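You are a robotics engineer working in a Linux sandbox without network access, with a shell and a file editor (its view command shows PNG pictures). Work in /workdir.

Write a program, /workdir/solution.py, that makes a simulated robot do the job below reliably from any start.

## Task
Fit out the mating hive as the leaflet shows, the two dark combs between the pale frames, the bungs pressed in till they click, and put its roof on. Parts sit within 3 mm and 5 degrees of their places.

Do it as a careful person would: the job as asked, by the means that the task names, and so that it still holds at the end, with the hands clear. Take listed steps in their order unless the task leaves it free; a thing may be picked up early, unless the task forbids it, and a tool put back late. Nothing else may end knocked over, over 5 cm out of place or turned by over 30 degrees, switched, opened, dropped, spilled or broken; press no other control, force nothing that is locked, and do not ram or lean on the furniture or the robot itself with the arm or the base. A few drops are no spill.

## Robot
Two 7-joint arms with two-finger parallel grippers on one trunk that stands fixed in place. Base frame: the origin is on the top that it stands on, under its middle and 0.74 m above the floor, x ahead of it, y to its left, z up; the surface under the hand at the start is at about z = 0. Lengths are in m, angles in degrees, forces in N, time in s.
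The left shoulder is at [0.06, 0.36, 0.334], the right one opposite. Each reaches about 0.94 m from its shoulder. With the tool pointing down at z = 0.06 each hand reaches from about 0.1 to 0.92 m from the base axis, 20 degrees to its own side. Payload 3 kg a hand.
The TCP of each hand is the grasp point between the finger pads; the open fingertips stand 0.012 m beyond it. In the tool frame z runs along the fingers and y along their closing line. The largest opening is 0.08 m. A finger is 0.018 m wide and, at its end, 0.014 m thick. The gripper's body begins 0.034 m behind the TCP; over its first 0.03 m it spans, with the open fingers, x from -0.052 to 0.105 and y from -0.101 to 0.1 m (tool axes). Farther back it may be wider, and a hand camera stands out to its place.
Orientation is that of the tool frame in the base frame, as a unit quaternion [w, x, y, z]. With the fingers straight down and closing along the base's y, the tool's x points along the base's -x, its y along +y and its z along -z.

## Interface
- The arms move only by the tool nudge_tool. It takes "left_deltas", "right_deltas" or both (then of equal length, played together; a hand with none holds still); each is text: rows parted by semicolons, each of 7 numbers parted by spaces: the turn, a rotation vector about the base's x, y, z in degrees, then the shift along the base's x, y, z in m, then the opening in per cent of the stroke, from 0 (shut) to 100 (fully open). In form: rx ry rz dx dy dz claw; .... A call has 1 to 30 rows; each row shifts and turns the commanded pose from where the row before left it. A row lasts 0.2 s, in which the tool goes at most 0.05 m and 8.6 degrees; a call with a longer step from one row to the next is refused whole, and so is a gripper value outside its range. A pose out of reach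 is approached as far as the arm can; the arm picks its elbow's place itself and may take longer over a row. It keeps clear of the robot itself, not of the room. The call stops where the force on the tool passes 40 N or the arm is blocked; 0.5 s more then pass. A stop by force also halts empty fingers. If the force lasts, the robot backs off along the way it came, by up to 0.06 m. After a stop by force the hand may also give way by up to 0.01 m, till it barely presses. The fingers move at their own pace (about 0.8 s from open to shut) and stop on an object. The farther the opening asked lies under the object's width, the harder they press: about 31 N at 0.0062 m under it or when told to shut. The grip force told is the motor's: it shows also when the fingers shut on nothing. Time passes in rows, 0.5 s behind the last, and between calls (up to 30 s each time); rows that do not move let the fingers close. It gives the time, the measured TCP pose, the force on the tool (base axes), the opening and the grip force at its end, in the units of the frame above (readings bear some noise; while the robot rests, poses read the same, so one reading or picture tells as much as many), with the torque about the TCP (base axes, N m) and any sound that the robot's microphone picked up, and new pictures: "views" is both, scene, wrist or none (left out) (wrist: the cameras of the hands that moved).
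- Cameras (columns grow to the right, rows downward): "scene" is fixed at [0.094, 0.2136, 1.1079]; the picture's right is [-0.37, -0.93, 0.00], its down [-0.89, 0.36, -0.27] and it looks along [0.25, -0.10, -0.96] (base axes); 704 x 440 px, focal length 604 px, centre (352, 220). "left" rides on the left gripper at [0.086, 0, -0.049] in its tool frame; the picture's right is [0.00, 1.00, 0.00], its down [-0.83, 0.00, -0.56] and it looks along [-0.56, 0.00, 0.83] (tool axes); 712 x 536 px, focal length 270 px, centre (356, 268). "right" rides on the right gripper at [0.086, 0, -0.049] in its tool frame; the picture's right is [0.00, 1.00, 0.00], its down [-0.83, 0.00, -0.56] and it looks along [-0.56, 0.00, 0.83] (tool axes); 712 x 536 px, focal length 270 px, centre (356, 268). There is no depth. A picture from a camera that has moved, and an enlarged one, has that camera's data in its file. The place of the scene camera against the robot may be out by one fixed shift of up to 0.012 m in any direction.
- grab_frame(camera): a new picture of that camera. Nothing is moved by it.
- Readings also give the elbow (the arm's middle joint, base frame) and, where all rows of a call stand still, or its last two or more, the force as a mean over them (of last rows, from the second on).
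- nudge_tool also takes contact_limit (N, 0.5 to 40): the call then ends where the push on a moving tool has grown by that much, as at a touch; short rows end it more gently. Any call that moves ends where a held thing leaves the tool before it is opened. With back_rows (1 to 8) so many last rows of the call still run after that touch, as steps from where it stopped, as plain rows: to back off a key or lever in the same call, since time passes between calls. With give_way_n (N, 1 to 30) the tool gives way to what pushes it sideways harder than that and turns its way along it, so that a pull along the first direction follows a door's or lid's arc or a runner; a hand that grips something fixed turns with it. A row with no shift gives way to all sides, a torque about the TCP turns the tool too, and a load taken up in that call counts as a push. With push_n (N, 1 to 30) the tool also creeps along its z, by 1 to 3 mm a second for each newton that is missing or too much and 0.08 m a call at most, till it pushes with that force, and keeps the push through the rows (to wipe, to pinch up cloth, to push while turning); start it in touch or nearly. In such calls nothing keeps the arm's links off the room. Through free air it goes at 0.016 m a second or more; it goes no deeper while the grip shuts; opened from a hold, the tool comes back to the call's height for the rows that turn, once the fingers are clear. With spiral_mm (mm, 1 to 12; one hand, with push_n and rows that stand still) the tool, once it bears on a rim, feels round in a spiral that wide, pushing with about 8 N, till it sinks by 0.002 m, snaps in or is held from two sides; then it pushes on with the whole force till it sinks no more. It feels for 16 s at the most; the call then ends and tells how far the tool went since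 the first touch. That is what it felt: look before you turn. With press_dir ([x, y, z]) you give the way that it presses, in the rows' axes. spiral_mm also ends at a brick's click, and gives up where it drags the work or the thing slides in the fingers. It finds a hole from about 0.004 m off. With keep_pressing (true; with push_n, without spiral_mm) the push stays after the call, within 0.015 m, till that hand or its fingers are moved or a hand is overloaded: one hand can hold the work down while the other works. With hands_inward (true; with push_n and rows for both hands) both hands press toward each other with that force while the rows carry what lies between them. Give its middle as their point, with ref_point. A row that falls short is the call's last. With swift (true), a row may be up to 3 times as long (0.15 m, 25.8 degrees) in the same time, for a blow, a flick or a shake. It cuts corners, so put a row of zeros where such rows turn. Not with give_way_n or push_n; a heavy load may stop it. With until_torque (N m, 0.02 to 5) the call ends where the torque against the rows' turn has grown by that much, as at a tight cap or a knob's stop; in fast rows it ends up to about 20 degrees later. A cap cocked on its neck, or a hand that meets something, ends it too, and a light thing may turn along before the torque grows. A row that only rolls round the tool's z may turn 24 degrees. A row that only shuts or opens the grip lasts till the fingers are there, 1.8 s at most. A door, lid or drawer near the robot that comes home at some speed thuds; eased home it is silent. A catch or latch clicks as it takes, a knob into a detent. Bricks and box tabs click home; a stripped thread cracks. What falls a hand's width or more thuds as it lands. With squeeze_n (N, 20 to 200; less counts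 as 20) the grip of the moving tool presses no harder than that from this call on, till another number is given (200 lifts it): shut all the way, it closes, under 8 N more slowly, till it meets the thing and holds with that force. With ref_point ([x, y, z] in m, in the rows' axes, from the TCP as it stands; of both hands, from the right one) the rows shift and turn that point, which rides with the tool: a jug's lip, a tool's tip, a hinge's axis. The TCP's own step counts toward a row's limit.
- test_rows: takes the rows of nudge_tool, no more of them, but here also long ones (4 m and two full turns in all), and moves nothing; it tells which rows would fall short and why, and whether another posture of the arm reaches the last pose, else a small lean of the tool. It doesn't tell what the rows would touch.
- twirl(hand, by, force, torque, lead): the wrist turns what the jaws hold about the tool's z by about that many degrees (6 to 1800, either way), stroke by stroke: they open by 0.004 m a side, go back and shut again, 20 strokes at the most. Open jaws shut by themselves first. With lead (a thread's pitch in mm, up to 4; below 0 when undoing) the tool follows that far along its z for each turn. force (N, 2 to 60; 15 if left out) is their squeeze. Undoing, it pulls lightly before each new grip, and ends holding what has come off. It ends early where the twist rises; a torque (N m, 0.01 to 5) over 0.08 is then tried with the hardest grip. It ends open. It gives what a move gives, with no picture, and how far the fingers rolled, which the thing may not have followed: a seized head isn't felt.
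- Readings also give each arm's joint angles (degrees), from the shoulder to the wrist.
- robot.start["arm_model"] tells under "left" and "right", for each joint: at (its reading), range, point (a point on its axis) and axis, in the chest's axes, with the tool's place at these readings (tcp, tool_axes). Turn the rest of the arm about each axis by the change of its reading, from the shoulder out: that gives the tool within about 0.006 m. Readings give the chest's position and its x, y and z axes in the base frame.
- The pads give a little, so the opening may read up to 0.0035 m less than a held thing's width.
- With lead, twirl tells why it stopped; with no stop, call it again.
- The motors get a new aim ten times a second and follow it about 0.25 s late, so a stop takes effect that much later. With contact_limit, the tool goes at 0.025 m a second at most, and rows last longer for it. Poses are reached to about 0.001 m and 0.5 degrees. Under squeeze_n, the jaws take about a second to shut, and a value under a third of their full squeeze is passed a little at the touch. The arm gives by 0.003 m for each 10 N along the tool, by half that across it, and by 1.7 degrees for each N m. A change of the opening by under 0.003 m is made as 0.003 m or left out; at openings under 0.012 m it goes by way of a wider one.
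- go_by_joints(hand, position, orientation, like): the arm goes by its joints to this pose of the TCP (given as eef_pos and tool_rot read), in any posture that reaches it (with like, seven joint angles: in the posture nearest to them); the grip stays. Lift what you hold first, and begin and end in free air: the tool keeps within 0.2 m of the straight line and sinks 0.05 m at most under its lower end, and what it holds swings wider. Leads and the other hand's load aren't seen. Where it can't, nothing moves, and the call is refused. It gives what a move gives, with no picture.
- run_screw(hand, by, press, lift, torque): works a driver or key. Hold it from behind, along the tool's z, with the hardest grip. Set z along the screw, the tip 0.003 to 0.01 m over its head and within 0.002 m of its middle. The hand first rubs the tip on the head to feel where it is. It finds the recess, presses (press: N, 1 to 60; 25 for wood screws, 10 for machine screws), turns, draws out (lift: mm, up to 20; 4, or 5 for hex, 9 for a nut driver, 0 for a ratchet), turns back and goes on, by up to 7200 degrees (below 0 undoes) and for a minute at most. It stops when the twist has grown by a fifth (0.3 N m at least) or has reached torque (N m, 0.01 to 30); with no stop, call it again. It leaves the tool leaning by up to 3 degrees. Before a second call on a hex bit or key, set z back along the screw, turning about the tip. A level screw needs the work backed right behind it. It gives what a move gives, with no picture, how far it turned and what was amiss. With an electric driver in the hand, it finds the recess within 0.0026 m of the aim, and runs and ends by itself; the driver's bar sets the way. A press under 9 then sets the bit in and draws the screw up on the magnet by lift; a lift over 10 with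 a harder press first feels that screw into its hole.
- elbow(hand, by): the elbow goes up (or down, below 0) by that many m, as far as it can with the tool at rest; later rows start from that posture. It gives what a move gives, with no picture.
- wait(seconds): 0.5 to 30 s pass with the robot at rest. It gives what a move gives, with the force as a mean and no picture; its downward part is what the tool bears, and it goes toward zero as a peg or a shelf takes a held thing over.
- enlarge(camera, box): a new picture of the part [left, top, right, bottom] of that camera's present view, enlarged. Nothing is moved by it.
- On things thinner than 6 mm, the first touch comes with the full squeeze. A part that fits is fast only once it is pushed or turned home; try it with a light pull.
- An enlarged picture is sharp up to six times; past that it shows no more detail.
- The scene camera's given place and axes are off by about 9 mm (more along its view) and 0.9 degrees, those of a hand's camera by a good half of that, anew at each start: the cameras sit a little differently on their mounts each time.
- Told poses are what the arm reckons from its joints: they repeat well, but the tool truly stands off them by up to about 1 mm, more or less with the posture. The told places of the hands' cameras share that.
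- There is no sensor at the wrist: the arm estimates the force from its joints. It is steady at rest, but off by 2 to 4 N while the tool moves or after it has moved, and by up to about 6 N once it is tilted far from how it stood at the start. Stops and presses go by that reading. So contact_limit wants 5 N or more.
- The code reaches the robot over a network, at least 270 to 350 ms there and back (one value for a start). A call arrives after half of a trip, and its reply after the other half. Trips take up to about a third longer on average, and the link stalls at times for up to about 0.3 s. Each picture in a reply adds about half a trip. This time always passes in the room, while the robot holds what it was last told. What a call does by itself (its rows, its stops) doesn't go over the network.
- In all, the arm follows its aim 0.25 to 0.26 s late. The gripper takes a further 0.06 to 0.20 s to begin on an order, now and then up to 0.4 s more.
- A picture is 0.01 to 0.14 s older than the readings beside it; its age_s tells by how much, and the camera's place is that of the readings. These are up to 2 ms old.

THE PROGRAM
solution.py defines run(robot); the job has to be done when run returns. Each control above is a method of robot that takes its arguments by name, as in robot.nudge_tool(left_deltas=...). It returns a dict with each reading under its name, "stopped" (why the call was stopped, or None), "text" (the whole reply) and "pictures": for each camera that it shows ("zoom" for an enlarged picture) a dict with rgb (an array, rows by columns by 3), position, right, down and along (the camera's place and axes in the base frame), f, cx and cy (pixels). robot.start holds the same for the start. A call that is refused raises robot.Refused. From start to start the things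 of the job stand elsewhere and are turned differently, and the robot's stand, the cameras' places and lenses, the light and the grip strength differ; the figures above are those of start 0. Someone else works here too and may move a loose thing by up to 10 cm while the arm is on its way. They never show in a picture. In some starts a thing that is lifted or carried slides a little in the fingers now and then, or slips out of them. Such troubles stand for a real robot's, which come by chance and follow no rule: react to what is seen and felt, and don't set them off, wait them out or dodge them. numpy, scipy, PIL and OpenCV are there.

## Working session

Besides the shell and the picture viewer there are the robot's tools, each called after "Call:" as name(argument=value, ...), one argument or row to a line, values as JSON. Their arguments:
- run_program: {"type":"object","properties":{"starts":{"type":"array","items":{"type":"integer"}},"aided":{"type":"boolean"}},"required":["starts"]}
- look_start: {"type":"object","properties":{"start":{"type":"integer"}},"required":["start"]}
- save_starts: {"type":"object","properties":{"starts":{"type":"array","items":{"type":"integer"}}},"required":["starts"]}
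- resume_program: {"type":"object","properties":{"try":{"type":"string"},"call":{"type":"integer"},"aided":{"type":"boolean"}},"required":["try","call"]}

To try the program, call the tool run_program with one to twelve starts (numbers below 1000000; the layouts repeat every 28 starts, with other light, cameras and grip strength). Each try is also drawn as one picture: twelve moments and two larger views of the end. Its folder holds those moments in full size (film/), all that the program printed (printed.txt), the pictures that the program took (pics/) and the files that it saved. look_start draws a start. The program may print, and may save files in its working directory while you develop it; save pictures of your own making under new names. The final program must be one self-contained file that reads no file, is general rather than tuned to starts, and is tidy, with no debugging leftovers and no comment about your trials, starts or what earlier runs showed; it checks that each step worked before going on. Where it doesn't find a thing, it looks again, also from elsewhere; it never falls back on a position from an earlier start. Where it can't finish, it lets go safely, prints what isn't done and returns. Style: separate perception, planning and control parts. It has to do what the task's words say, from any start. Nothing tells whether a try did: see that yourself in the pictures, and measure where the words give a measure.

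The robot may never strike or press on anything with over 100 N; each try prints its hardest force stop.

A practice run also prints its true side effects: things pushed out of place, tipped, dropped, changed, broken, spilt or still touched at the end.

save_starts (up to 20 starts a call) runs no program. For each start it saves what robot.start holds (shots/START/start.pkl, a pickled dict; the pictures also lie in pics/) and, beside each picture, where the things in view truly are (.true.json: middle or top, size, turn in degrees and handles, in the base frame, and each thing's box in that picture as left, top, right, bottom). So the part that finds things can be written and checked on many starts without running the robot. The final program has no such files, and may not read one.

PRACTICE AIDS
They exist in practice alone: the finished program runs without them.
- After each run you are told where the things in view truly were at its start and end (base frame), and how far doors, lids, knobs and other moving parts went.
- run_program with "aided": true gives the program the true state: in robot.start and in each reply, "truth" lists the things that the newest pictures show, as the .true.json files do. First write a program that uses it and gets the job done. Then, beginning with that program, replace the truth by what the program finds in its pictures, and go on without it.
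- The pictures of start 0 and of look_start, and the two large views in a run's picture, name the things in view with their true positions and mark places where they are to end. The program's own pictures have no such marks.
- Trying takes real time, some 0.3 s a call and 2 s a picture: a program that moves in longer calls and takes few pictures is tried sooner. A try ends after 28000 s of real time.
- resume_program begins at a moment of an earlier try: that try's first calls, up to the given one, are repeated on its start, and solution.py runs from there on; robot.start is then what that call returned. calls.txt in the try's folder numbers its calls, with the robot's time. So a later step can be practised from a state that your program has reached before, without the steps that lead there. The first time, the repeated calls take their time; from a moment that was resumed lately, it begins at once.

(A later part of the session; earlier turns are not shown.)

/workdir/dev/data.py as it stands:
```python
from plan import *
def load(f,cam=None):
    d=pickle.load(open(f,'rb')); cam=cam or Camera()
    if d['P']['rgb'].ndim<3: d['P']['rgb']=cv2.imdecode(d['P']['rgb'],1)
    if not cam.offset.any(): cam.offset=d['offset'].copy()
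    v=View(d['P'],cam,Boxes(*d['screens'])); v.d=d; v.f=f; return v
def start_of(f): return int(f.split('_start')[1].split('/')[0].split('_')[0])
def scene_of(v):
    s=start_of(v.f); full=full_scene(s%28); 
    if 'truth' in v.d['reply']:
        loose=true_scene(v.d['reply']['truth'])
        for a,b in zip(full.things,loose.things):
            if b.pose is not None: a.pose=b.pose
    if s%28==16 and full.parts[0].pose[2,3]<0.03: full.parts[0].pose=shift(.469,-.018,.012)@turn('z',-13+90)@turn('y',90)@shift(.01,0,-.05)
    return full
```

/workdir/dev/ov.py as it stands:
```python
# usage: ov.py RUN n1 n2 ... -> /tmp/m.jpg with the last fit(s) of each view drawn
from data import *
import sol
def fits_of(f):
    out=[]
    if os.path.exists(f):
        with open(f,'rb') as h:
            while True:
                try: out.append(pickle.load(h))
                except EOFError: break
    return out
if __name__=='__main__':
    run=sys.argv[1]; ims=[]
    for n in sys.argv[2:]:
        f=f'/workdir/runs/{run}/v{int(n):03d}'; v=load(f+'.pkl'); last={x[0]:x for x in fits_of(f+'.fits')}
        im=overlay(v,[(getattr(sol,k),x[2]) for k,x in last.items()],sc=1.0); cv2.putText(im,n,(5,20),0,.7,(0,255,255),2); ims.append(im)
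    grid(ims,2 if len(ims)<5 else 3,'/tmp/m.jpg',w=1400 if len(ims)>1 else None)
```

```bash
cd /workdir; sed -n '/==== excluder/,$p' runs/034_start220/log.txt | grep -vE "grab_frame|go_by" | cut -c1-200 | head -90
```

```text
==== excluder (after call 66)
PLAN fit excluder left cost 1.1 tilt 0  (0, 0, 102) w6  1.3s
STEP take
#67 t=152.6 nudge l n=1  p=[220.6 -99.3 183.8] F=[-1.6 -0.9 -1.1] M=[ 0.04 -0.27  0.07] w=19.8  
    fit EXCLUDER s=3 sup=1.00 n=82 d=[-1.27  0.07 -0.13] r=[-0.02  0.14  0.02] -> [495.5 143.6   8.5] [0.19 0.03 0.27]
#70 t=159.4 nudge l n=4  p=[495.5 143.4 157. ] F=[-1.3  0.1  0.1] M=[-0.2   0.01  0.01] w=19.8  
    fit EXCLUDER s=3 sup=1.00 n=84 d=[ 0.21 -0.08 -0.09] r=[ 0.11 -0.12 -0.02] -> [495.7 143.5   8.4] [ 0.3  -0.09  0.24]
#72 t=163.2 nudge l n=12 {'contact_limit': 6.0} p=[495.3 142.5 113. ] F=[-1.1  0.5  0.9] M=[-0.15 -0.09  0.1 ] w=19.8  
#73 t=164.4 nudge l n=1  p=[495.2 142.6 112.6] F=[-1.1  0.4  0.6] M=[-0.11 -0.1   0.07] w=6.1  
#74 t=166.0 nudge l n=4  p=[495.2 142.7 142.4] F=[-1.6  1.1 -1.3] M=[-0.22 -0.13 -0.13] w=6.1  
#75 t=167.0 nudge l n=1  p=[495.1 142.6 157.7] F=[-1.2  0.5 -0.4] M=[-0.13 -0.13 -0.16] w=6.1  
#76 t=168.6 nudge l n=4  p=[494.8 142.7 270.4] F=[-1.9 -0.4 -1.4] M=[-0.13 -0.21 -0.05] w=6.1  
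STEP insert
    fit EXCLUDER s=2 sup=0.93 n=96 d=[ 0.82 -0.09 -0.37] r=[0.08 0.09 0.12] -> [ 325.1 -265.1  165.4] [  0.03   0.23 179.79]
    fit HIVE s=1.5 sup=0.97 n=432 d=[-0.7  -0.15  0.38] r=[0.02 0.   0.11] -> [325.  -99.7   0.5] [0.02 0.   0.04]
#80 t=176.8 nudge l n=1  p=[ 326.  -264.7  270.6] F=[-1.3 -0.7 -1.6] M=[-0.05 -0.08  0.11] w=6.1  
#81 t=178.3 nudge l n=5  p=[ 325.4 -187.3  271.5] F=[-0.7 -0.9 -0.6] M=[-0.01 -0.2   0.05] w=0.0 stopped in row 4 (left hand): the held thing left the tool ['heard: thud']
#82 t=179.8 nudge l n=1  p=[ 325.4 -187.2  271.3] F=[-0.8 -0.9 -0.8] M=[-0.07 -0.15  0.02] w=19.9  
PRINT excluder: the excluder slipped out of the left hand
#83 t=181.4 nudge l n=4  p=[ 325.4 -217.   271.3] F=[-0.9  0.9 -0.4] M=[-0.09  0.11  0.04] w=19.9  
#84 t=182.6 nudge l n=2  p=[ 325.8 -264.4  271. ] F=[-1.6  0.  -1.2] M=[-0.07 -0.04  0.01] w=19.9  
STEP look_round
  best EXCLUDER sup=0.68 col=0.50 n=355 [ 342.2 -231.6    8.2] [  0.02   0.03 179.29] 0.5s
  free EXCLUDER sup=0.95 col=0.54 n=390 [ 333.6 -230.3  129.1] [-172.95   17.7  -178.76] mid [ 350.65 -236.79   76.16] 4.3s
LIES excluder #93 mid [ 351. -237.   76.] up [-0.3   0.12  0.95]
PLAN slide excluder left cost 1.3 d=[41.76 25.51 10.27] r=[0. 0. 0.] 7.0s
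STEP slide
#94 t=219.1 nudge l n=1  p=[380.  360.4 414.2] F=[-2.   0.   0.1] M=[ 0.06 -0.26  0.11] w=60.0  
    fit EXCLUDER s=3 sup=0.98 n=109 d=[0.8  0.53 0.03] r=[ 0.17 -0.03 -0.03] -> [ 366.9 -243.8   23.1] [   7.21   17.68 -178.8 ]
    fit EXCLUDER s=3 sup=0.98 n=109 d=[ 0.06 -0.05  0.16] r=[0.03 0.03 0.01] -> [ 332.9 -230.6  128.8] [-172.76   17.65 -178.81]
#98 t=228.4 nudge l n=3  p=[ 396.  -239.9  209.4] F=[-1.3 -0.2  0.4] M=[-0.05  0.01 -0.07] w=60.0  
    fit EXCLUDER s=3 sup=0.99 n=101 d=[-0.11  0.15 -0.48] r=[ 0.05  0.1  -0.16] -> [ 367.2 -244.    22.7] [   7.22   17.8  -178.96]
    fit EXCLUDER s=3 sup=0.99 n=100 d=[ 0.09 -0.22  0.36] r=[-0.02 -0.01 -0.02] -> [ 333.  -230.9  128.2] [-172.79   17.81 -178.94]
#100 t=230.7 nudge l n=1  p=[ 395.8 -239.7  209.3] F=[-1.1 -0.2  0.3] M=[-0.08  0.01 -0.07] w=0.0  
#101 t=233.5 nudge l n=10 {'contact_limit': 6.0} p=[ 395.9 -239.3  169.8] F=[-0.3  0.1  0.4] M=[-0.01  0.01  0.2 ] w=0.0  
#102 t=237.1 nudge l n=30 {'contact_limit': 5.0} p=[ 396.1 -240.2  164.6] F=[-0.6 -0.6  0.5] M=[ 0.01 -0.01  0.15] w=0.0 stopped in row 14 (left hand): TOUCH 
#103 t=239.9 nudge l n=10 {'contact_limit': 22.0} p=[ 382.5 -247.1  165.3] F=[-1.1 -0.3 -0.7] M=[ 0.   -0.03 -0.06] w=0.0  
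#104 t=246.7 nudge l n=30 {'contact_limit': 5.0} p=[ 382.8 -246.7  144.7] F=[-1.6 -0.5  0.1] M=[ 0.   -0.21  0.19] w=0.0  
#105 t=253.2 nudge l n=28 {'contact_limit': 5.0} p=[ 382.9 -247.   125.3] F=[-1.2  0.1  0.5] M=[-0.12 -0.14  0.18] w=0.0  
#106 t=254.6 nudge l n=3  p=[ 383.1 -246.8  144.8] F=[-2.  -0.4 -0.5] M=[ 0.   -0.08 -0.17] w=0.0  
#107 t=255.8 nudge l n=2  p=[ 382.9 -247.   195.2] F=[-1.2  0.1 -1. ] M=[ 0.16 -0.12  0.  ] w=0.0  
#108 t=257.0 nudge l n=2  p=[ 382.9 -247.2  208.6] F=[-0.8 -0.2 -1.2] M=[ 0.05 -0.13 -0.07] w=0.0  
#109 t=258.5 nudge l n=3  p=[ 382.6 -246.5  284.5] F=[-1.7  0.3 -0.2] M=[-0.01 -0.08  0.  ] w=0.0  
#110 t=260.2 nudge l n=1  p=[ 382.5 -246.6  284. ] F=[-1.7  0.2 -0.1] M=[-0.04 -0.07 -0.01] w=80.0  
    fit EXCLUDER s=3 sup=0.88 n=109 d=[-5.68  0.81 -2.13] r=[ 3.88 -0.19  2.54] -> [ 359.9 -252.7   23.1] [  11.87   17.19 -176.37]
    fit EXCLUDER s=3 sup=0.92 n=109 d=[-0.05  0.06  0.05] r=[ 0.64  0.27 -0.18] -> [ 326.2 -231.7  127.8] [-167.45   16.88 -176.25]
LIES excluder #111 mid [ 343. -243.   75.] up [-0.29  0.21  0.93]
PLAN slide excluder left cost 1.0 d=[21.58 20.73  2.1 ] r=[0. 0. 0.] 6.7s
STEP slide
#112 t=268.7 nudge l n=1  p=[ 382.5 -246.6  284. ] F=[-1.5  0.3 -0.2] M=[ 0.   -0.04  0.  ] w=60.0  
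    fit EXCLUDER s=3 sup=0.98 n=54 d=[ 0.06 -0.    0.03] r=[ 0.01  0.02 -0.02] -> [ 359.4 -253.9   23.2] [  12.55   16.91 -176.26]
    fit EXCLUDER s=3 sup=0.98 n=54 d=[-0.    0.01 -0.02] r=[0. 0. 0.] -> [ 326.  -231.7  127.8] [-167.45   16.9  -176.27]
#115 t=273.0 nudge l n=3  p=[ 342.6 -243.2  189.8] F=[-0.8 -0.2 -1.5] M=[ 0.02 -0.03  0.09] w=60.0  
    fit EXCLUDER s=3 sup=0.97 n=39 d=[ 0.74 -0.17 -0.7 ] r=[-0.03  0.01 -0.26] -> [ 358.9 -253.9   22.3] [  12.44   16.97 -176.53]
    fit EXCLUDER s=3 sup=0.97 n=39 d=[-0.08 -0.19  0.42] r=[-0.09  0.14  0.07] -> [ 325.8 -232.   126.5] [-167.68   16.84 -176.63]
#117 t=275.3 nudge l n=1  p=[ 342.4 -243.   189.9] F=[-0.6 -0.4 -1.8] M=[ 0.05 -0.02  0.08] w=0.0  
#118 t=278.2 nudge l n=10 {'contact_limit': 6.0} p=[ 342.5 -242.9  149.8] F=[-1.3 -0.5 -0.8] M=[-0.01 -0.11  0.09] w=0.0  
#119 t=283.5 nudge l n=30 {'contact_limit': 5.0} p=[ 343.  -243.6  137.6] F=[-1.1 -1.  -0.6] M=[-0.05 -0.18  0.11] w=0.0 stopped in row 22 (left hand): TOUCH 
#120 t=286.4 nudge l n=10 {'contact_limit': 22.0} p=[ 332.  -253.8  138.6] F=[-0.6  0.7 -0.8] M=[-0.19  0.08 -0.03] w=0.0  
#121 t=293.3 nudge l n=30 {'contact_limit': 5.0} p=[ 332.2 -253.9  117.6] F=[-1.2 -0.4 -0.9] M=[-0.02 -0.03  0.17] w=0.0  
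#122 t=299.7 nudge l n=28 {'contact_limit': 5.0} p=[ 332.2 -253.5   98.2] F=[-1.7 -0.6 -0.6] M=[ 0.09 -0.03  0.15] w=0.0  
#123 t=301.1 nudge l n=3  p=[ 332.2 -253.3  117.8] F=[-1.6  0.6 -1.1] M=[-0.08 -0.11 -0.05] w=0.0  
#124 t=302.4 nudge l n=2  p=[ 331.7 -252.9  168.6] F=[-1.  -0.7 -0.9] M=[-0.01 -0.11  0.04] w=0.0  
#125 t=303.8 nudge l n=3  p=[ 331.8 -253.8  189.7] F=[-1.5  0.1 -0.1] M=[-0.08 -0.08 -0.05] w=0.0  
#126 t=305.2 nudge l n=3  p=[ 331.7 -253.7  264.8] F=[-1.4  0.7 -1.1] M=[-0.12 -0.04 -0.07] w=0.0  
#127 t=306.8 nudge l n=1  p=[ 331.7 -253.8  264.4] F=[-1.6  0.5 -0.9] M=[-0.09 -0.06 -0.07] w=79.6  
    fit EXCLUDER s=3 sup=0.37 n=50 d=[ 0.05 -5.93 -1.24] r=[ 2.1  -0.11 -0.57] -> [ 348.6 -259.    20.1] [  14.37   17.   -177.13]
    fit EXCLUDER s=3 sup=0.86 n=37 d=[-0.16  2.37  0.35] r=[0.66 0.11 1.86] -> [ 315.9 -230.6  123. ] [-165.54   17.35 -179.05]
LIES excluder #128 mid [ 332. -244.   75.] up [-0.3   0.24  0.92]
PLAN slide excluder left cost 1.3 d=[20.58 21.8   1.02] r=[0. 0. 0.] 7.2s
STEP slide
#129 t=315.9 nudge l n=1  p=[ 331.7 -253.8  264.4] F=[-1.4  0.6 -0.9] M=[-0.11 -0.05 -0.09] w=59.7  
    fit EXCLUDER s=3 sup=0.88 n=39 d=[ 0.03 -0.85 -0.25] r=[ 0.34 -0.09 -0.39] -> [ 348.8 -257.3   22.6] [  14.68   17.37 -179.47]
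    fit EXCLUDER s=3 sup=0.87 n=38 d=[-0.05  0.1   0.14] r=[0.03 0.04 0.12] -> [ 316.2 -229.1  125.9] [-165.33   17.36 -179.6 ]
#132 t=320.6 nudge l n=3  p=[ 370.9 -242.   204.7] F=[-1.1 -0.5  0. ] M=[-0.05 -0.05  0.05] w=59.7  
    fit EXCLUDER s=3 sup=0.71 n=34 d=[ 1.44 -0.49 -0.8 ] r=[ 0.1   0.19 -0.  ] -> [ 347.7 -257.    21.8] [  14.8    17.55 -179.42]
    fit EXCLUDER s=3 sup=0.76 n=33 d=[0.42 0.09 0.44] r=[0.02 0.04 0.17] -> [ 314.4 -228.7  124.5] [-165.24   17.56 -179.61]
  best EXCLUDER sup=0.66 col=0.52 n=47 [ 341.2 -236.3    7.9] [-0.02  0.   -8.71] 0.1s
PRINT excluder: the excluder is not where it was
#134 t=323.1 nudge l n=4  p=[ 371.3 -242.4  234.2] F=[ 0.2 -0.2 -1.2] M=[-0.03 -0.01 -0.08] w=59.7  
#135 t=324.3 nudge l n=2  p=[ 370.5 -242.2  279.1] F=[-0.9  0.1 -0.9] M=[0.02 0.02 0.06] w=59.7  
STEP look_round
  best EXCLUDER sup=0.69 col=0.30 n=290 [ 332.4 -229.     7.9] [ 0.03 -0.04  0.49] 1.0s
  free EXCLUDER sup=0.95 col=0.56 n=568 [ 357.8 -253.8   21.8] [ 12.58  16.59 179.87] mid [ 342.2  -241.57   74.21] 3.4s
LIES excluder #144 mid [ 342. -242.   74.] up [-0.29  0.21  0.94]
PLAN slide excluder left cost 1.3 d=[20.28 22.07  1.27] r=[0. 0. 0.] 6.5s
STEP slide
#145 t=357.2 nudge l n=1  p=[380.2 360.  414.4] F=[-1.6 -0.1 -1.2] M=[ 0.07 -0.32  0.1 ] w=59.7  
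    fit EXCLUDER s=3 sup=0.89 n=177 d=[-0.23  0.89 -0.1 ] r=[ 0.37  0.42 -0.19] -> [ 358.  -254.7   22.2] [ 12.92  17.04 179.77]
    fit EXCLUDER s=3 sup=0.89 n=177 d=[0.04 0.01 0.06] r=[ 0.03 -0.1   0.  ] -> [ 326.1 -229.5  126.5] [-167.05   17.14  179.79]
```

View /workdir/runs/034_start220/film.png

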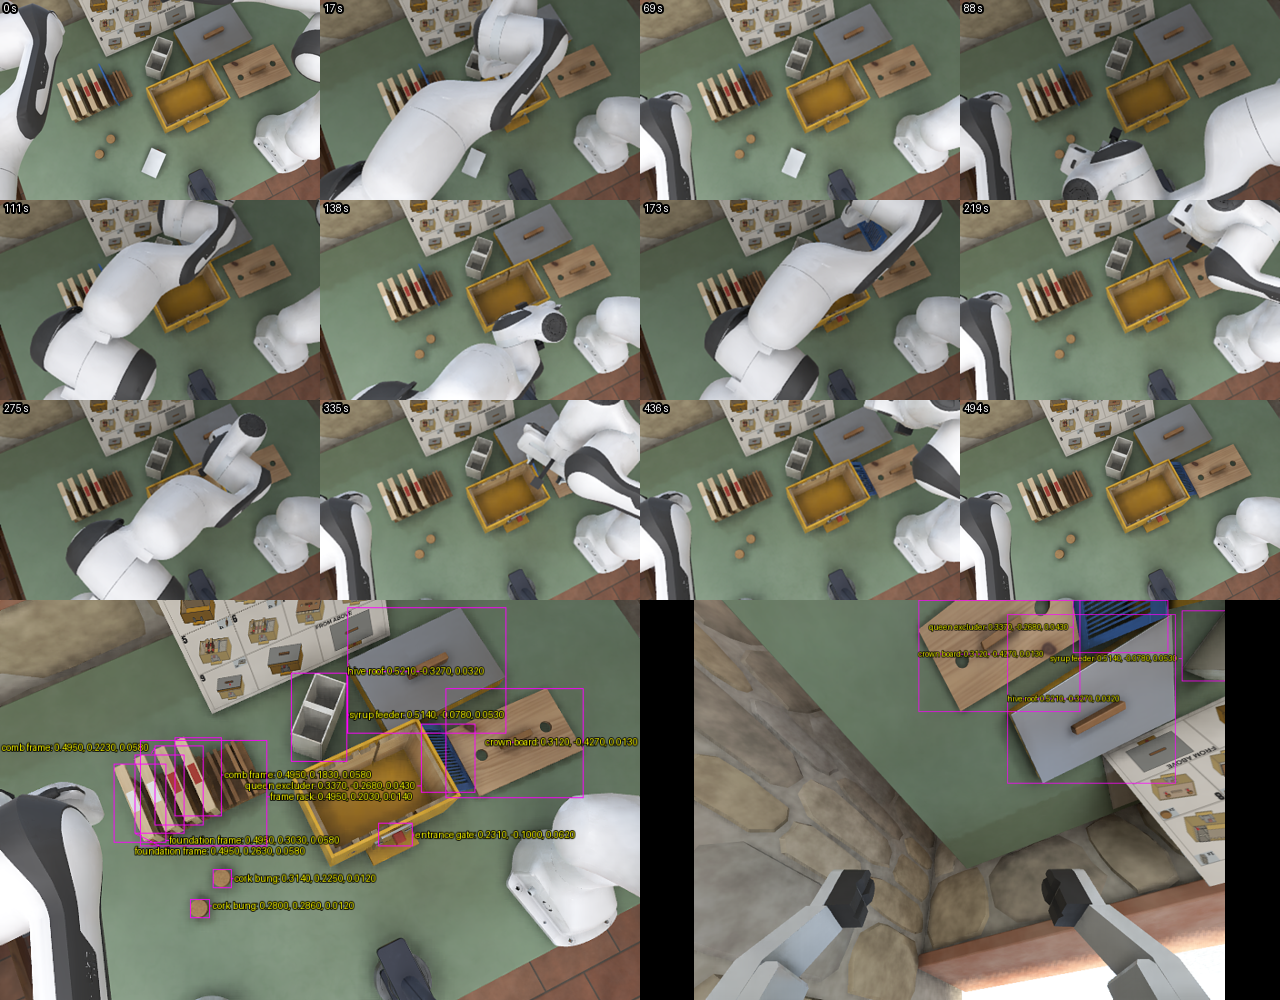

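```bash
cd /workdir; sed -n '/==== excluder/,/==== feeder/p' runs/034_start221/log.txt | grep -vE "grab_frame" | cut -c1-185 | head -64
```

```text
==== excluder (after call 61)
PLAN fit excluder left cost 2.1 tilt 15  (0, 0, 102) w6  1.1s
STEP take
#62 t=143.2 nudge l n=1  p=[419.8 697.  396.6] F=[-0.7  1.1  0.5] M=[-0.04 -0.04  0.  ] w=19.8  
#63 t=146.6 go_by r n=1  p=[ 380.1 -359.6  414.4] F=[ 0.9  2.  -2.9] M=[-0.04  0.17 -0.04] w=80.0  
#64 t=149.7 go_by l n=1  p=[500.7 492.1 269.9] F=[-1.2  0.9  0.7] M=[-0.12 -0.1   0.1 ] w=19.8  ['LIKE [-19.  -2.   2. 128.   0.  69.   0.] GOT [-13.  -2.  -3. 128.  -0.  69.   0.]']
    fit EXCLUDER s=3 sup=1.00 n=80 d=[-0.43 -0.31  0.25] r=[ 0.1  -0.13  0.  ] -> [500.6 491.8   8. ] [ 0.25 -0.11 17.03]
#66 t=153.3 nudge l n=4  p=[500.9 491.  159.4] F=[-1.1  0.7  0.6] M=[-0.15 -0.1   0.04] w=19.8  
    fit EXCLUDER s=3 sup=1.00 n=80 d=[0.42 0.23 0.02] r=[-0.09 -0.08 -0.03] -> [501.  492.2   8.1] [ 0.16 -0.19 17.  ]
#68 t=157.1 nudge l n=12 {'contact_limit': 6.0} p=[500.1 491.5 113.1] F=[-3.   0.2  2.1] M=[-0.15 -0.36  0.1 ] w=19.8  
#69 t=158.6 nudge l n=1  p=[500.2 491.5 113.2] F=[-2.9  0.1  2.2] M=[-0.15 -0.37  0.1 ] w=6.1  
#70 t=160.2 nudge l n=4  p=[500.4 491.4 143.1] F=[-1.   0.4 -1.3] M=[-0.13 -0.12  0.06] w=6.1  
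#71 t=161.2 nudge l n=1  p=[499.9 491.3 158.5] F=[-0.9  0.4 -0.5] M=[ 0.05 -0.07  0.04] w=6.1  
#72 t=162.9 nudge l n=4  p=[500.1 491.5 269.8] F=[-2.5  0.2 -0.4] M=[-0.05 -0.25 -0.05] w=6.1  
STEP insert
#73 t=165.8 go_by l n=1  p=[425.4  34.4 370.3] F=[-1.   1.  -0.6] M=[-0.09 -0.11  0.08] w=6.1  
#74 t=167.7 go_by l n=1  p=[324.8  34.9 270.2] F=[-1.   0.9  0. ] M=[-0.07 -0.06  0.13] w=6.1  
    fit EXCLUDER s=2 sup=0.98 n=58 d=[-0.61 -0.16 -0.43] r=[0.04 0.36 0.25] -> [324.6  34.7 164.7] [-0.06  0.52  0.01]
    fit HIVE s=1.5 sup=0.94 n=523 d=[0.53 0.7  0.25] r=[ 0.05  0.03 -0.03] -> [325.5 200.8   0.1] [0.05 0.03 0.02]
#76 t=169.4 nudge l n=1  p=[325.4  35.9 269.6] F=[-0.8  1.7  0.4] M=[-0.14 -0.13  0.11] w=6.1  
#77 t=171.3 nudge l n=5  p=[325.1 159.4 269.3] F=[-1.6 -0.3  0.1] M=[ 0.06 -0.21  0.07] w=6.1  
#78 t=172.5 nudge l n=2  p=[325.  158.9 248.6] F=[-1.3  0.7  1.8] M=[-0.2  -0.13  0.13] w=6.1  
    fit EXCLUDER s=2 sup=1.00 n=56 d=[-1.05  0.18 -0.26] r=[-0.04  0.47 -0.12] -> [324.8 159.3 142.9] [ 0.14  0.4  -0.02]
    fit HIVE s=1.5 sup=0.97 n=410 d=[0.41 0.74 0.32] r=[ 0.02  0.02 -0.02] -> [325.4 200.8   0.1] [0.02 0.02 0.04]
#80 t=175.5 nudge l n=12 {'contact_limit': 8.0} p=[324.8 158.9 240.5] F=[-0.7  0.  -0.3] M=[-0.04 -0.12  0.07] w=6.1 stopped in row 8 (left hand): TOUCH 
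#81 t=176.7 nudge l n=2  p=[325.1 158.2 248.6] F=[-0.5  0.7 -1.1] M=[-0.03 -0.03  0.02] w=6.1  
    fit EXCLUDER s=2 sup=1.00 n=56 d=[-0.63 -0.21 -0.39] r=[0.04 0.26 0.01] -> [324.9 157.9 142.5] [-0.05  0.32  0.01]
    fit HIVE s=1.5 sup=0.97 n=413 d=[0.38 0.37 0.45] r=[ 0.    0.02 -0.01] -> [325.3 200.4   0.3] [0.   0.02 0.04]
#83 t=179.9 nudge l n=12 {'contact_limit': 8.0} p=[324.7 159.2 240.8] F=[-2.3 -0.8  1.3] M=[ 0.07 -0.28  0.02] w=6.1 stopped in row 8 (left hand): TOUCH 
#84 t=181.2 nudge l n=2  p=[325.1 158.8 248.9] F=[-0.5  0.9 -0.8] M=[-0.02 -0.04  0.05] w=6.1  
    fit EXCLUDER s=2 sup=1.00 n=56 d=[-0.12  0.08 -0.33] r=[-0.02  0.15  0.01] -> [325.6 159.  142.5] [ 0.16  0.   -0.  ]
    fit HIVE s=1.5 sup=0.96 n=419 d=[0.54 0.47 0.24] r=[ 0.01  0.03 -0.01] -> [325.5 200.5   0.1] [0.01 0.03 0.05]
#86 t=184.4 nudge l n=12 {'contact_limit': 8.0} p=[324.4 159.1 240. ] F=[-0.4  0.9  1.7] M=[-0.01 -0.04  0.04] w=6.1 stopped in row 9 (left hand): TOUCH 
#87 t=185.7 nudge l n=2  p=[325.  159.4 250.4] F=[-1.2  0.2 -1.2] M=[-0.03 -0.13  0.05] w=6.1  
    fit EXCLUDER s=2 sup=1.00 n=56 d=[-0.54  0.13 -0.24] r=[-0.03  0.24 -0.03] -> [325.  159.8 143.7] [ 0.14  0.24 -0.03]
    fit HIVE s=1.5 sup=0.96 n=419 d=[0.55 0.5  0.3 ] r=[0.   0.03 0.02] -> [325.5 200.5   0.1] [0.   0.03 0.08]
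#89 t=189.0 nudge l n=13 {'contact_limit': 8.0} p=[325.8 157.7 240. ] F=[-0.8  0.8  0.9] M=[-0.08 -0.04 -0.04] w=6.1 stopped in row 9 (left hand): TOUCH 
#90 t=190.2 nudge l n=2  p=[325.7 157.8 249.4] F=[-2.   0.5 -0.3] M=[-0.04 -0.14  0.07] w=6.1  
    fit EXCLUDER s=2 sup=1.00 n=56 d=[-0.36 -0.32 -0.3 ] r=[0.05 0.08 0.05] -> [325.5 156.6 142.4] [-0.49  0.2   0.09]
    fit HIVE s=1.5 sup=0.95 n=419 d=[0.47 0.04 0.38] r=[-0.    0.02  0.02] -> [325.4 200.1   0.2] [-0.    0.02  0.07]
#92 t=193.7 nudge l n=13 {'contact_limit': 8.0} p=[326.8 157.8 240. ] F=[0.  0.5 1.1] M=[-0.15 -0.15  0.09] w=6.1 stopped in row 10 (left hand): TOUCH 
#93 t=195.0 nudge l n=2  p=[326.1 157.9 249.6] F=[-1.5  0.4 -0.8] M=[-0.04  0.    0.18] w=6.1  
    fit EXCLUDER s=2 sup=0.98 n=56 d=[ 0.21 -0.01 -0.22] r=[ 0.   -0.1   0.07] -> [326.6 158.  142.4] [ 0.19 -0.13  0.08]
    fit HIVE s=1.5 sup=0.96 n=421 d=[0.41 0.25 0.26] r=[0.03 0.03 0.03] -> [325.4 200.3   0.1] [0.03 0.03 0.09]
#95 t=198.4 nudge l n=13 {'contact_limit': 8.0} p=[323.7 158.9 239.5] F=[-0.4  0.3  1.3] M=[ 0.01 -0.03  0.13] w=6.1 stopped in row 10 (left hand): TOUCH 
#96 t=199.7 nudge l n=2  p=[324.2 159.1 251.9] F=[-1.1  0.4 -0.6] M=[-0.08 -0.02  0.02] w=6.1  
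    fit EXCLUDER s=2 sup=1.00 n=56 d=[-0.18 -0.01 -0.06] r=[ 0.    0.19 -0.11] -> [323.6 158.7 144.6] [-0.02  0.52  0.12]
    fit HIVE s=1.5 sup=0.96 n=417 d=[0.5  0.14 0.35] r=[-0.01  0.03  0.03] -> [325.5 200.2   0.2] [-0.01  0.03  0.08]
#98 t=203.4 nudge l n=14 {'contact_limit': 8.0} p=[325.6 160.2 239.7] F=[-0.4 -0.1  0.1] M=[ 0.02 -0.06  0.11] w=6.1 stopped in row 11 (left hand): TOUCH 
#99 t=204.6 nudge l n=2  p=[325.1 160.3 249.5] F=[-0.2  0.3 -1.4] M=[-0.04  0.08  0.11] w=6.1  
    fit EXCLUDER s=2 sup=0.98 n=56 d=[-0.39 -0.01 -0.03] r=[ 0.   -0.02  0.05] -> [325.7 159.9 142.2] [-0.02 -0.31  0.16]
    fit HIVE s=1.5 sup=0.96 n=419 d=[0.26 0.17 0.43] r=[0.   0.03 0.03] -> [325.2 200.2   0.3] [0.   0.03 0.09]
#101 t=207.9 nudge l n=13 {'contact_limit': 8.0} p=[325.4 157.1 240.3] F=[-1.9  0.8  1.6] M=[-0.04 -0.23  0.16] w=6.1 stopped in row 9 (left hand): TOUCH 
#102 t=209.1 nudge l n=2  p=[325.6 156.  250.4] F=[-1.   0.9 -0.2] M=[-0.12 -0.11  0.07] w=6.1  
    fit EXCLUDER s=2 sup=1.00 n=56 d=[0.71 0.41 0.01] r=[-0.06 -0.26 -0.01] -> [325.8 155.8 143.1] [-0.19  0.02  0.17]
    fit HIVE s=1.5 sup=0.97 n=422 d=[0.52 0.57 0.29] r=[-0.02  0.03  0.02] -> [325.5 200.6   0.1] [-0.02  0.03  0.08]
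#104 t=212.7 nudge l n=13 {'contact_limit': 8.0} p=[327.8 158.4 239.5] F=[-0.8  0.4  2.1] M=[ 0.   -0.06  0.08] w=6.1 stopped in row 10 (left hand): TOUCH 
#105 t=213.9 nudge l n=2  p=[327.  159.1 250.8] F=[-1.1 -0.9 -0.3] M=[ 0.12 -0.08 -0.02] w=6.1  
    fit EXCLUDER s=2 sup=1.00 n=56 d=[0.   0.05 0.07] r=[-0.01  0.04 -0.02] -> [327.  159.4 143.6] [0.04 0.17 0.23]
    fit HIVE s=1.5 sup=0.96 n=419 d=[0.38 0.54 0.44] r=[0.01 0.04 0.02] -> [325.3 200.6   0.3] [0.01 0.04 0.08]
#107 t=217.6 nudge l n=14 {'contact_limit': 8.0} p=[323.3 158.  239.7] F=[-1.8  0.9  1.2] M=[-0.12 -0.22  0.  ] w=6.1 stopped in row 10 (left hand): TOUCH 
#108 t=218.8 nudge l n=2  p=[323.1 158.1 250.1] F=[-0.5  0.7 -0.5] M=[-0.14 -0.05  0.13] w=6.1  
PRINT excluder: the excluder doesn't go in
#109 t=220.2 nudge l n=3  p=[323.5 158.6 270.1] F=[-1.1  0.5 -0.2] M=[-0.06 -0.1   0.03] w=6.1  
```

```bash
cd /workdir; sed -n '/==== excluder/,/==== feeder/p' runs/034_start221/log.txt | grep -E "PLAN|PRINT|STEP|TOUCH" | cut -c1-120 | sed -n '13,200p' | awk '/TOUCH/{printf "%s %s%s%s; ", $1,$8,$9,$10; next} {print ""; print}' | cut -c1-420; sed -n '/==== excluder/,/==== feeder/p' runs/034_start221/log.txt | grep -vE "grab_frame" | tail -32 | cut -c1-170; dev/py ov.py 034_start221 79 88
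```

```text
#107 t=217.6 nudge l n=14 {'contact_limit': 8.0} p=[323.3 158.  239.7] F=[-1.8  0.9  1.2] M=[-0.12 -0.22  0.  ] w=6.1 st

PRINT excluder: the excluder doesn't go in

PLAN fit excluder left cost 2.6 tilt 13 FROM HAND (0, 0, 102) w6  0.1s

STEP insert

#117 t=231.8 nudge l n=12 {'contact_limit': 8.0} p=[324.9 158.4 238.9] F=[-0.7 -0.3 -0.8] M=[-0.06 -0.15 -0.06] w=6.1 st

#120 t=236.5 nudge l n=12 {'contact_limit': 8.0} p=[325.  158.9 239.1] F=[-2.2  0.3  0.6] M=[ 0.02 -0.24  0.02] w=6.1 st

#123 t=241.1 nudge l n=12 {'contact_limit': 8.0} p=[326.2 158.6 238.8] F=[-1.2  1.   0.3] M=[-0.05 -0.25  0.16] w=6.1 st

#126 t=245.9 nudge l n=12 {'contact_limit': 8.0} p=[325.6 156.9 238.7] F=[0.3 0.6 1.4] M=[-0.05 -0.01  0.04] w=6.1 stopp

#129 t=250.6 nudge l n=12 {'contact_limit': 8.0} p=[326.5 158.1 239.3] F=[-1.9  0.3  2.7] M=[-0.05 -0.25  0.12] w=6.1 st

#132 t=255.3 nudge l n=13 {'contact_limit': 8.0} p=[324.1 158.4 239.1] F=[-1.   0.2  2.2] M=[-0.06 -0.16  0.07] w=6.1 st

#135 t=260.3 nudge l n=13 {'contact_limit': 8.0} p=[325.5 160.  238.9] F=[-2.1  0.7  1.2] M=[-0.05 -0.23  0.04] w=6.1 st

#138 t=265.3 nudge l n=14 {'contact_limit': 8.0} p=[325.9 156.5 239. ] F=[-1.4  0.   2. ] M=[ 0.08 -0.19 -0.01] w=6.1 st

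#141 t=270.2 nudge l n=13 {'contact_limit': 8.0} p=[327.9 158.  238.9] F=[-0.9 -1.   0.6] M=[-0.04 -0.06  0.06] w=6.1 st

#144 t=275.4 nudge l n=14 {'contact_limit': 8.0} p=[323.6 157.4 239.1] F=[-0.5  0.9  0. ] M=[-0.09  0.01  0.02] w=6.1 st

PRINT excluder: the excluder doesn't go in

PLAN fit excluder left cost 4.1 tilt 15 FROM HAND (0, 0, 102) w6  0.1s

STEP insert

#154 t=289.6 nudge l n=12 {'contact_limit': 8.0} p=[325.  158.7 238.8] F=[-0.5  0.8  0.4] M=[-0.13 -0.17  0.03] w=6.1 st

#157 t=294.3 nudge l n=12 {'contact_limit': 8.0} p=[325.9 157.9 238.9] F=[-0.4  1.2  2.1] M=[-0.18 -0.09  0.04] w=6.1 st

#160 t=299.1 nudge l n=12 {'contact_limit': 8.0} p=[325.3 158.4 238.6] F=[-0.4 -0.4  2.3] M=[ 0.03 -0.24  0.16] w=6.1 st

#163 t=303.9 nudge l n=12 {'contact_limit': 8.0} p=[325.8 156.6 238.2] F=[-1.7  1.1  0.8] M=[ 0.   -0.13  0.08] w=6.1 st

#166 t=308.7 nudge l n=13 {'contact_limit': 8.0} p=[326.9 158.1 238.8] F=[-0.9 -1.1  2. ] M=[ 0.12 -0.24  0.05] w=6.1 st

#169 t=313.8 nudge l n=14 {'contact_limit': 8.0} p=[324.5 158.2 238.1] F=[-1.2 -0.3  1.7] M=[ 0.01 -0.08  0.07] w=6.1 st

#172 t=318.5 nudge l n=12 {'contact_limit': 8.0} p=[325.8 159.9 238.3] F=[-1.7  0.9  1.1] M=[-0.01 -0.29  0.2 ] w=6.1 st

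#175 t=323.8 nudge l n=13 {'contact_limit': 8.0} p=[326.  156.7 237.6] F=[-0.3 -0.1  0.4] M=[ 0.02 -0.04  0.19] w=6.1 st

#178 t=328.7 nudge l n=14 {'contact_limit': 8.0} p=[327.7 157.8 238.2] F=[-1.   0.6  0.8] M=[-0.03 -0.11  0.03] w=6.1 st

#181 t=333.8 nudge l n=15 {'contact_limit': 8.0} p=[322.8 158.7 239.1] F=[-1.1 -0.1  0.5] M=[ 0.   -0.11 -0.04] w=6.1 st

PRINT excluder: the excluder doesn't go in

PLAN fit excluder left cost 4.9 tilt 16 FROM HAND (0, 0, 102) w6  0.2s

STEP insert

#192 t=352.3 nudge l n=13 {'contact_limit': 8.0} p=[326.8 158.1 238.9] F=[0.7 0.7 1.7] M=[-0.05  0.18 -0.03] w=6.1 stopp

#195 t=356.9 nudge l n=12 {'contact_limit': 8.0} p=[326.7 157.8 238.3] F=[0.1 0.1 2.3] M=[-0.01  0.16 -0.02] w=6.1 stopp

#198 t=361.5 nudge l n=12 {'contact_limit': 8.0} p=[326.6 157.5 238.2] F=[-0.8  0.2  1.5] M=[-0.03  0.02  0.03] w=6.1 st

#201 t=366.2 nudge l n=12 {'contact_limit': 8.0} p=[326.7 159.3 237.7] F=[-0.1  0.   1.6] M=[0.1  0.12 0.  ] w=6.1 stopp

#204 t=370.8 nudge l n=12 {'contact_limit': 8.0} p=[325.8 158.6 237.9] F=[-0.1 -0.4  2.1] M=[0.04 0.22 0.04] w=6.1 stopp

#207 t=375.8 nudge l n=14 {'contact_limit': 8.0} p=[326.9 158.9 238.1] F=[0.  0.1 0.7] M=[-0.03  0.1   0.  ] w=6.1 stopp

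#210 t=380.8 nudge l n=14 {'contact_limit': 8.0} p=[326.7 156.5 238. ] F=[0.6 0.6 3.1] M=[0.03 0.09 0.07] w=6.1 stopped 

#213 t=385.6 nudge l n=13 {'contact_limit': 8.0} p=[326.5 159.9 238. ] F=[-0.9  0.6  1.3] M=[-0.04  0.01  0.02] w=6.1 st

#216 t=390.5 nudge l n=13 {'contact_limit': 8.0} p=[324.4 158.6 237.8] F=[-0.4  0.9  1.1] M=[ 0.04  0.09 -0.07] w=6.1 st

#219 t=395.4 nudge l n=14 {'contact_limit': 8.0} p=[328.7 158.4 237.8] F=[0.1 0.2 1. ] M=[-0.05 -0.02  0.04] w=6.1 stopp

PRINT excluder: the excluder doesn't go in

STEP put_back

STEP set_down

#229 t=419.1 nudge l n=9 {'contact_limit': 6.0} p=[500.7 491.3 116.2] F=[-1.7 -0.9  2.1] M=[-0.01 -0.04 -0.01] w=6.1 sto

PLAN fit excluder left cost 3.6 tilt -0  (45, 0, 102) w6  2.7s

STEP take

STEP insert

#252 t=459.3 nudge l n=28 {'contact_limit': 8.0} p=[371.  158.2 196.3] F=[-1.   0.5  3.6] M=[0.02 0.07 0.04] w=6.1 stopp

PRINT excluder: the excluder can't be made out in the left hand

STEP put_back

STEP set_down

#262 t=482.9 nudge l n=10 {'contact_limit': 6.0} p=[548.1 506.3 113.7] F=[-1.5 -0.1  1.5] M=[-0.04 -0.15  0.03] w=6.1 st

PLAN fit excluder left cost 3.6 tilt -0  (-45, 0, 102) w6  1.9s

STEP take

PRINT excluder: the excluder is not where it was

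PLAN fit excluder left cost 3.9 tilt -0  (45, 0, 102) w6  2.5s

STEP take

STEP insert

#288 t=537.3 nudge l n=28 {'contact_limit': 8.0} p=[370.9 158.4 116.2] F=[-1.1  2.4  2.2] M=[-0.2  -0.14 -0.01] w=6.1 st

STEP sits_right
#270 t=499.1 nudge l n=1  p=[462.  480.3 269.9] F=[-0.9  1.   1.4] M=[-0.09 -0.15  0.08] w=19.8  
#271 t=504.4 go_by l n=1  p=[529.2 500.6 269.7] F=[-1.3  0.8  0.7] M=[ 0.06 -0.19  0.05] w=19.8  ['LIKE [ -20.   -5.    3.  135.    0.   51. -180.] GOT [ -12.   -5.   -5.
    fit EXCLUDER s=3 sup=0.99 n=138 d=[-0.08  0.24  0.37] r=[ 0.   -0.42  0.19] -> [486.  487.7   8.4] [-0.02 -0.43 17.01]
#273 t=508.1 nudge l n=4  p=[527.9 500.2 157.3] F=[-0.9  0.1  0.5] M=[ 0.07  0.01 -0.01] w=19.8  
    fit EXCLUDER s=3 sup=1.00 n=138 d=[-0.13 -0.22  0.01] r=[ 0.01  0.16 -0.09] -> [486.  487.4   8.4] [-0.01 -0.26 16.93]
#275 t=511.9 nudge l n=12 {'contact_limit': 6.0} p=[528.9 500.6 112. ] F=[-1.6  1.   0.8] M=[-0.13 -0.16  0.09] w=19.8  
#276 t=513.3 nudge l n=1  p=[529.  500.6 112.1] F=[-1.6  0.9  1. ] M=[-0.15 -0.18  0.1 ] w=6.1  
#277 t=515.0 nudge l n=4  p=[528.6 500.4 142.3] F=[-0.2  1.5 -0.2] M=[-0.21  0.01  0.01] w=6.1  
#278 t=516.0 nudge l n=1  p=[529.3 500.7 156.1] F=[-1.1  1.2 -1.3] M=[-0.15 -0.15  0.02] w=6.1  
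#279 t=517.6 nudge l n=4  p=[528.5 500.5 270. ] F=[-1.5  0.7 -1. ] M=[-0.04 -0.08  0.09] w=6.1  
STEP insert
#280 t=520.3 go_by l n=1  p=[467.   13.4 270.3] F=[-0.7  0.9 -0.2] M=[ 0.   -0.11  0.02] w=6.1  
#281 t=521.8 go_by l n=1  p=[369.7  34.6 269.6] F=[-1.6  0.3  0.2] M=[ 0.04 -0.18  0.02] w=6.1  
    fit EXCLUDER s=2 sup=0.92 n=102 d=[-0.89  0.65 -0.41] r=[0.15 0.28 0.06] -> [323.5  35.2 165.7] [0.19 0.26 0.08]
    fit HIVE s=1.5 sup=0.97 n=544 d=[0.01 0.85 0.18] r=[-0.01 -0.05  0.05] -> [325.  200.9   0. ] [-0.01 -0.05  0.11]
#283 t=523.5 nudge l n=1  p=[371.6  36.6 270.5] F=[-1.5 -1.1  0.9] M=[ 0.06 -0.21  0.03] w=6.1  
#284 t=525.4 nudge l n=5  p=[371.1 159.1 270.5] F=[-1.6 -0.1  1.4] M=[ 0.12 -0.13  0.06] w=6.1  
#285 t=526.6 nudge l n=2  p=[371.1 159.8 246.9] F=[-0.6  0.3  1.6] M=[-0.04  0.01  0.05] w=6.1  
    fit EXCLUDER s=2 sup=0.97 n=100 d=[ 0.14 -0.32  0.1 ] r=[-0.08 -0.15 -0.09] -> [325.4 159.3 143. ] [-0.35 -0.12 -0.02]
    fit HIVE s=1.5 sup=0.98 n=468 d=[-0.14  0.58  0.15] r=[0.01 0.   0.11] -> [324.8 200.6  -0. ] [0.01 0.   0.17]
#287 t=530.5 nudge l n=12 {'contact_limit': 8.0} p=[370.9 158.2 225. ] F=[-0.6  1.3  0.9] M=[-0.1  -0.08  0.01] w=6.1  
#288 t=537.3 nudge l n=28 {'contact_limit': 8.0} p=[370.9 158.4 116.2] F=[-1.1  2.4  2.2] M=[-0.2  -0.14 -0.01] w=6.1 stopped in row 28 (left hand): TOUCH 
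#289 t=538.9 nudge l n=1  p=[370.9 158.4 116.1] F=[-0.8  1.9  1.7] M=[-0.2  -0.11  0.05] w=8.0  
#290 t=540.5 nudge l n=4  p=[370.7 157.7 146.2] F=[-2.   1.5 -0.3] M=[-0.21 -0.23  0.11] w=8.0  
#291 t=542.1 nudge l n=4  p=[370.5 158.  246.9] F=[-1.3  1.4 -0.4] M=[-0.14 -0.12 -0.07] w=8.0  
#292 t=543.1 nudge l n=1  p=[370.6 158.3 270.6] F=[-1.3  1.  -0.1] M=[-0.07 -0.12  0.04] w=8.0  
#293 t=544.7 nudge l n=1  p=[370.7 158.3 270.3] F=[-1.3  1.  -0.1] M=[-0.06 -0.13  0.04] w=79.4  
STEP sits_right
    fit HIVE s=1.5 sup=0.97 n=539 d=[-0.1   0.71  0.31] r=[-0.   -0.04  0.09] -> [324.9 200.8   0.1] [-0.   -0.04  0.14]
    fit EXCLUDER s=1.5 sup=1.00 n=76 d=[ 0.09  0.28 -0.03] r=[-0.21 -0.01 -0.35] -> [325.1 158.6  12.3] [-0.11 -0.02  0.09]
    fit EXCLUDER s=1.5 sup=1.00 n=76 d=[0.06 0.02 0.01] r=[-0.01 -0.   -0.07] -> [325.  158.8  12.1] [-0.02 -0.04  0.07]
==== feeder (after call 294)
```

View /tmp/m.jpg

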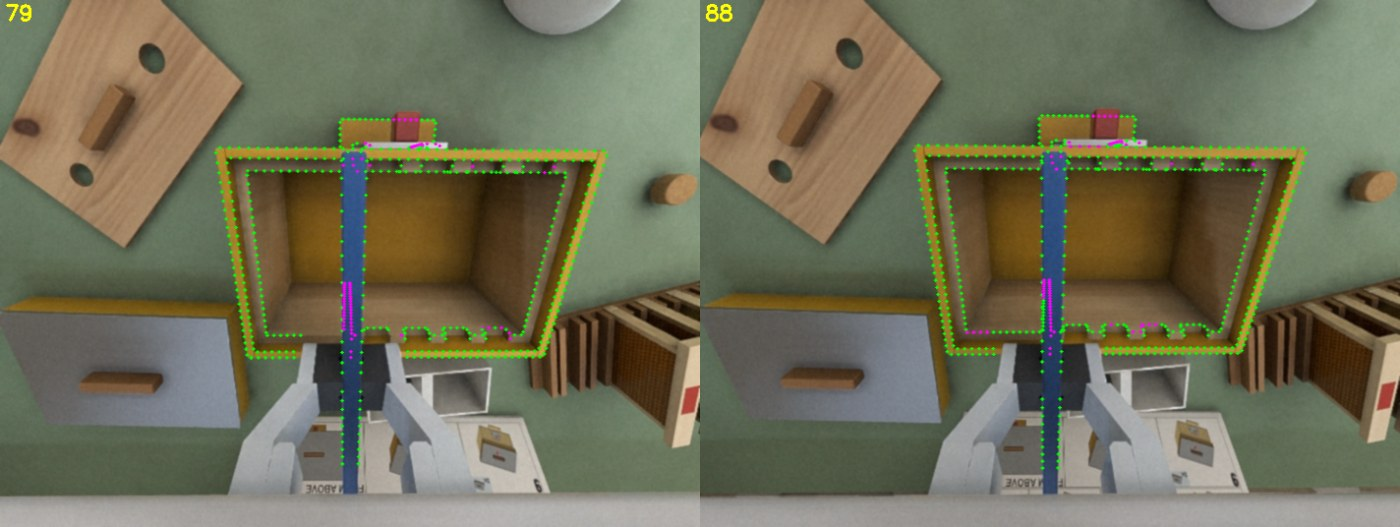

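```bash
cd /workdir; sed -n '/^#240 /,/^#269 /p' runs/034_start221/log.txt | grep -vE "grab_frame|go_by" | cut -c1-150 | sed -n '5,36p'; grep -h -A40 "==== excluder" runs/03[234]_start*/log.txt | grep PLAN | cut -c1-70 | awk '{print $4,$7,$8,$9,$10,$11}' | sort | uniq -c; for d in runs/03[234]_start*; do sed -n '/==== excluder/,/==== feeder/p' $d/log.txt | grep -c "8.0.*TOUCH"; done | tr '\n' ' '
```

```text
STEP insert
    fit EXCLUDER s=2 sup=1.00 n=66 d=[0.49 0.27 0.25] r=[-0.09 -0.18  0.  ] -> [326.   35.4 166.3] [ 0.17 -0.46 -0.11]
    fit HIVE s=1.5 sup=0.94 n=404 d=[0.84 0.77 0.58] r=[ 0.04 -0.03  0.04] -> [325.8 200.8   0.4] [ 0.04 -0.03  0.1 ]
#247 t=449.6 nudge l n=1  p=[371.3  35.5 269.5] F=[-0.8  0.9 -0.1] M=[-0.1  -0.1  -0.02] w=6.1  
#248 t=451.4 nudge l n=5  p=[370.6 158.8 270.3] F=[-1.1 -0.2 -0.9] M=[ 0.06 -0.23 -0.07] w=6.1  
#249 t=452.6 nudge l n=2  p=[371.3 158.6 247.2] F=[-0.1  0.6  1.7] M=[-0.24 -0.06  0.15] w=6.1  
    fit EXCLUDER s=2 sup=0.98 n=66 d=[ 0.33  0.01 -1.09] r=[-0.03 -0.24  0.08] -> [327.2 158.5 142.7] [-0.09 -0.36 -0.03]
    fit HIVE s=1.5 sup=0.96 n=323 d=[0.42 0.57 0.44] r=[0.04 0.02 0.06] -> [325.4 200.6   0.3] [0.04 0.02 0.12]
#251 t=456.5 nudge l n=12 {'contact_limit': 8.0} p=[370.7 158.9 226.5] F=[-0.2  0.9  6.9] M=[-0.19  0.2   0.09] w=6.1  
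#252 t=459.3 nudge l n=28 {'contact_limit': 8.0} p=[371.  158.2 196.3] F=[-1.   0.5  3.6] M=[0.02 0.07 0.04] w=6.1 stopped in row 10 (left hand): TOUC
#253 t=461.6 nudge l n=7  p=[369.8 158.7 246.1] F=[-1.3 -0.4 -1.3] M=[-0.02 -0.16 -0.12] w=6.1  
    fit EXCLUDER s=2 sup=0.31 n=66 d=[ 0.15 -0.13  0.19] r=[ 0.   -0.05  0.17] -> [324.6 158.7 142.4] [0.26 0.27 0.59]
    fit EXCLUDER s=8 sup=0.41 n=66 d=[-16.36  -0.56  15.13] r=[ 0.18 10.96  0.82] -> [308.1 158.1 157.4] [ 0.53 11.28  1.32]
    fit EXCLUDER s=14 sup=0.33 n=66 d=[-5.76 -1.01  5.58] r=[0.21 4.49 1.36] -> [318.7 157.8 147.8] [0.53 4.81 1.81]
PRINT excluder: the excluder can't be made out in the left hand
#255 t=463.6 nudge l n=3  p=[369.7 158.7 269. ] F=[-0.5  0.6  0.2] M=[-0.12  0.01  0.05] w=6.1  
#256 t=465.5 nudge l n=5  p=[370.1  34.6 269.3] F=[-1.5  0.6  0.8] M=[-0.14 -0.11  0.  ] w=6.1  
STEP put_back
STEP set_down
    fit EXCLUDER s=2 sup=0.24 n=66 d=[-0.19 -0.18  0.26] r=[0.02 0.11 0.16] -> [504.4 492.7 166.8] [ 0.36  0.53 17.26]
    fit EXCLUDER s=8 sup=0.49 n=57 d=[-24.37  -0.66  16.79] r=[ 0.33 15.11  1.01] -> [481.6 485.1 183.5] [ 0.84 15.52 18.27]
    fit EXCLUDER s=14 sup=0.23 n=66 d=[ 0.07 -0.63  3.25] r=[0.23 0.87 0.81] -> [504.8 492.3 169.8] [ 0.58  1.29 17.92]
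#260 t=473.4 nudge l n=1  p=[548.1 506.4 270.3] F=[-1.3  0.3  0.8] M=[-0.05 -0.03  0.06] w=6.1  
#261 t=480.4 nudge l n=16 {'contact_limit': 12.0} p=[547.7 506.2 118. ] F=[-0.4  1.1  1.5] M=[-0.18 -0.05 -0.01] w=6.1  
#262 t=482.9 nudge l n=10 {'contact_limit': 6.0} p=[548.1 506.3 113.7] F=[-1.5 -0.1  1.5] M=[-0.04 -0.15  0.03] w=6.1 stopped in row 8 (left hand): TO
#263 t=484.1 nudge l n=1  p=[548.1 506.3 113.7] F=[-1.4  0.1  1. ] M=[-0.02 -0.13  0.02] w=19.8  
#264 t=485.7 nudge l n=4  p=[548.  506.2 143.8] F=[-2.2  0.8 -0.1] M=[ 0.   -0.29 -0.04] w=19.8  
#265 t=487.5 nudge l n=5  p=[547.9 506.1 270.6] F=[-1.8  0.6 -1.3] M=[-0.08 -0.18  0.14] w=19.8  
    fit EXCLUDER s=3 sup=0.84 n=80 d=[ 0.03  0.16 -0.15] r=[-0.05 -0.06 -0.16] -> [504.1 493.6   9.8] [ 0.3   0.48 16.94]
PLAN fit excluder left cost 3.6 tilt -0  (-45, 0, 102) w6  1.9s
STEP take
#267 t=491.0 nudge l n=1  p=[548.  506.2 270.1] F=[-1.6  0.7 -1.1] M=[-0.1  -0.17  0.12] w=19.8  
      1 left d=[41.76 25.51 10.27] r=[0. 0.
      1 left tilt -0 (0, 0, 100)
     10 left tilt -0 (0, 0, 102)
      1 left tilt -15 (0, 0, 100)
     11 left tilt 0 (0, 0, 102)
      2 left tilt 15 (0, 0, 102)
      1 right tilt 0 (0, 0, 100)
      3 right tilt 15 (0, 0, 100)
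0 0 0 0 0 0 0 0 0 0 0 1 0 1 1 0 1 0 1 0 1 0 1 0 0 42 1 1 0 0 
```

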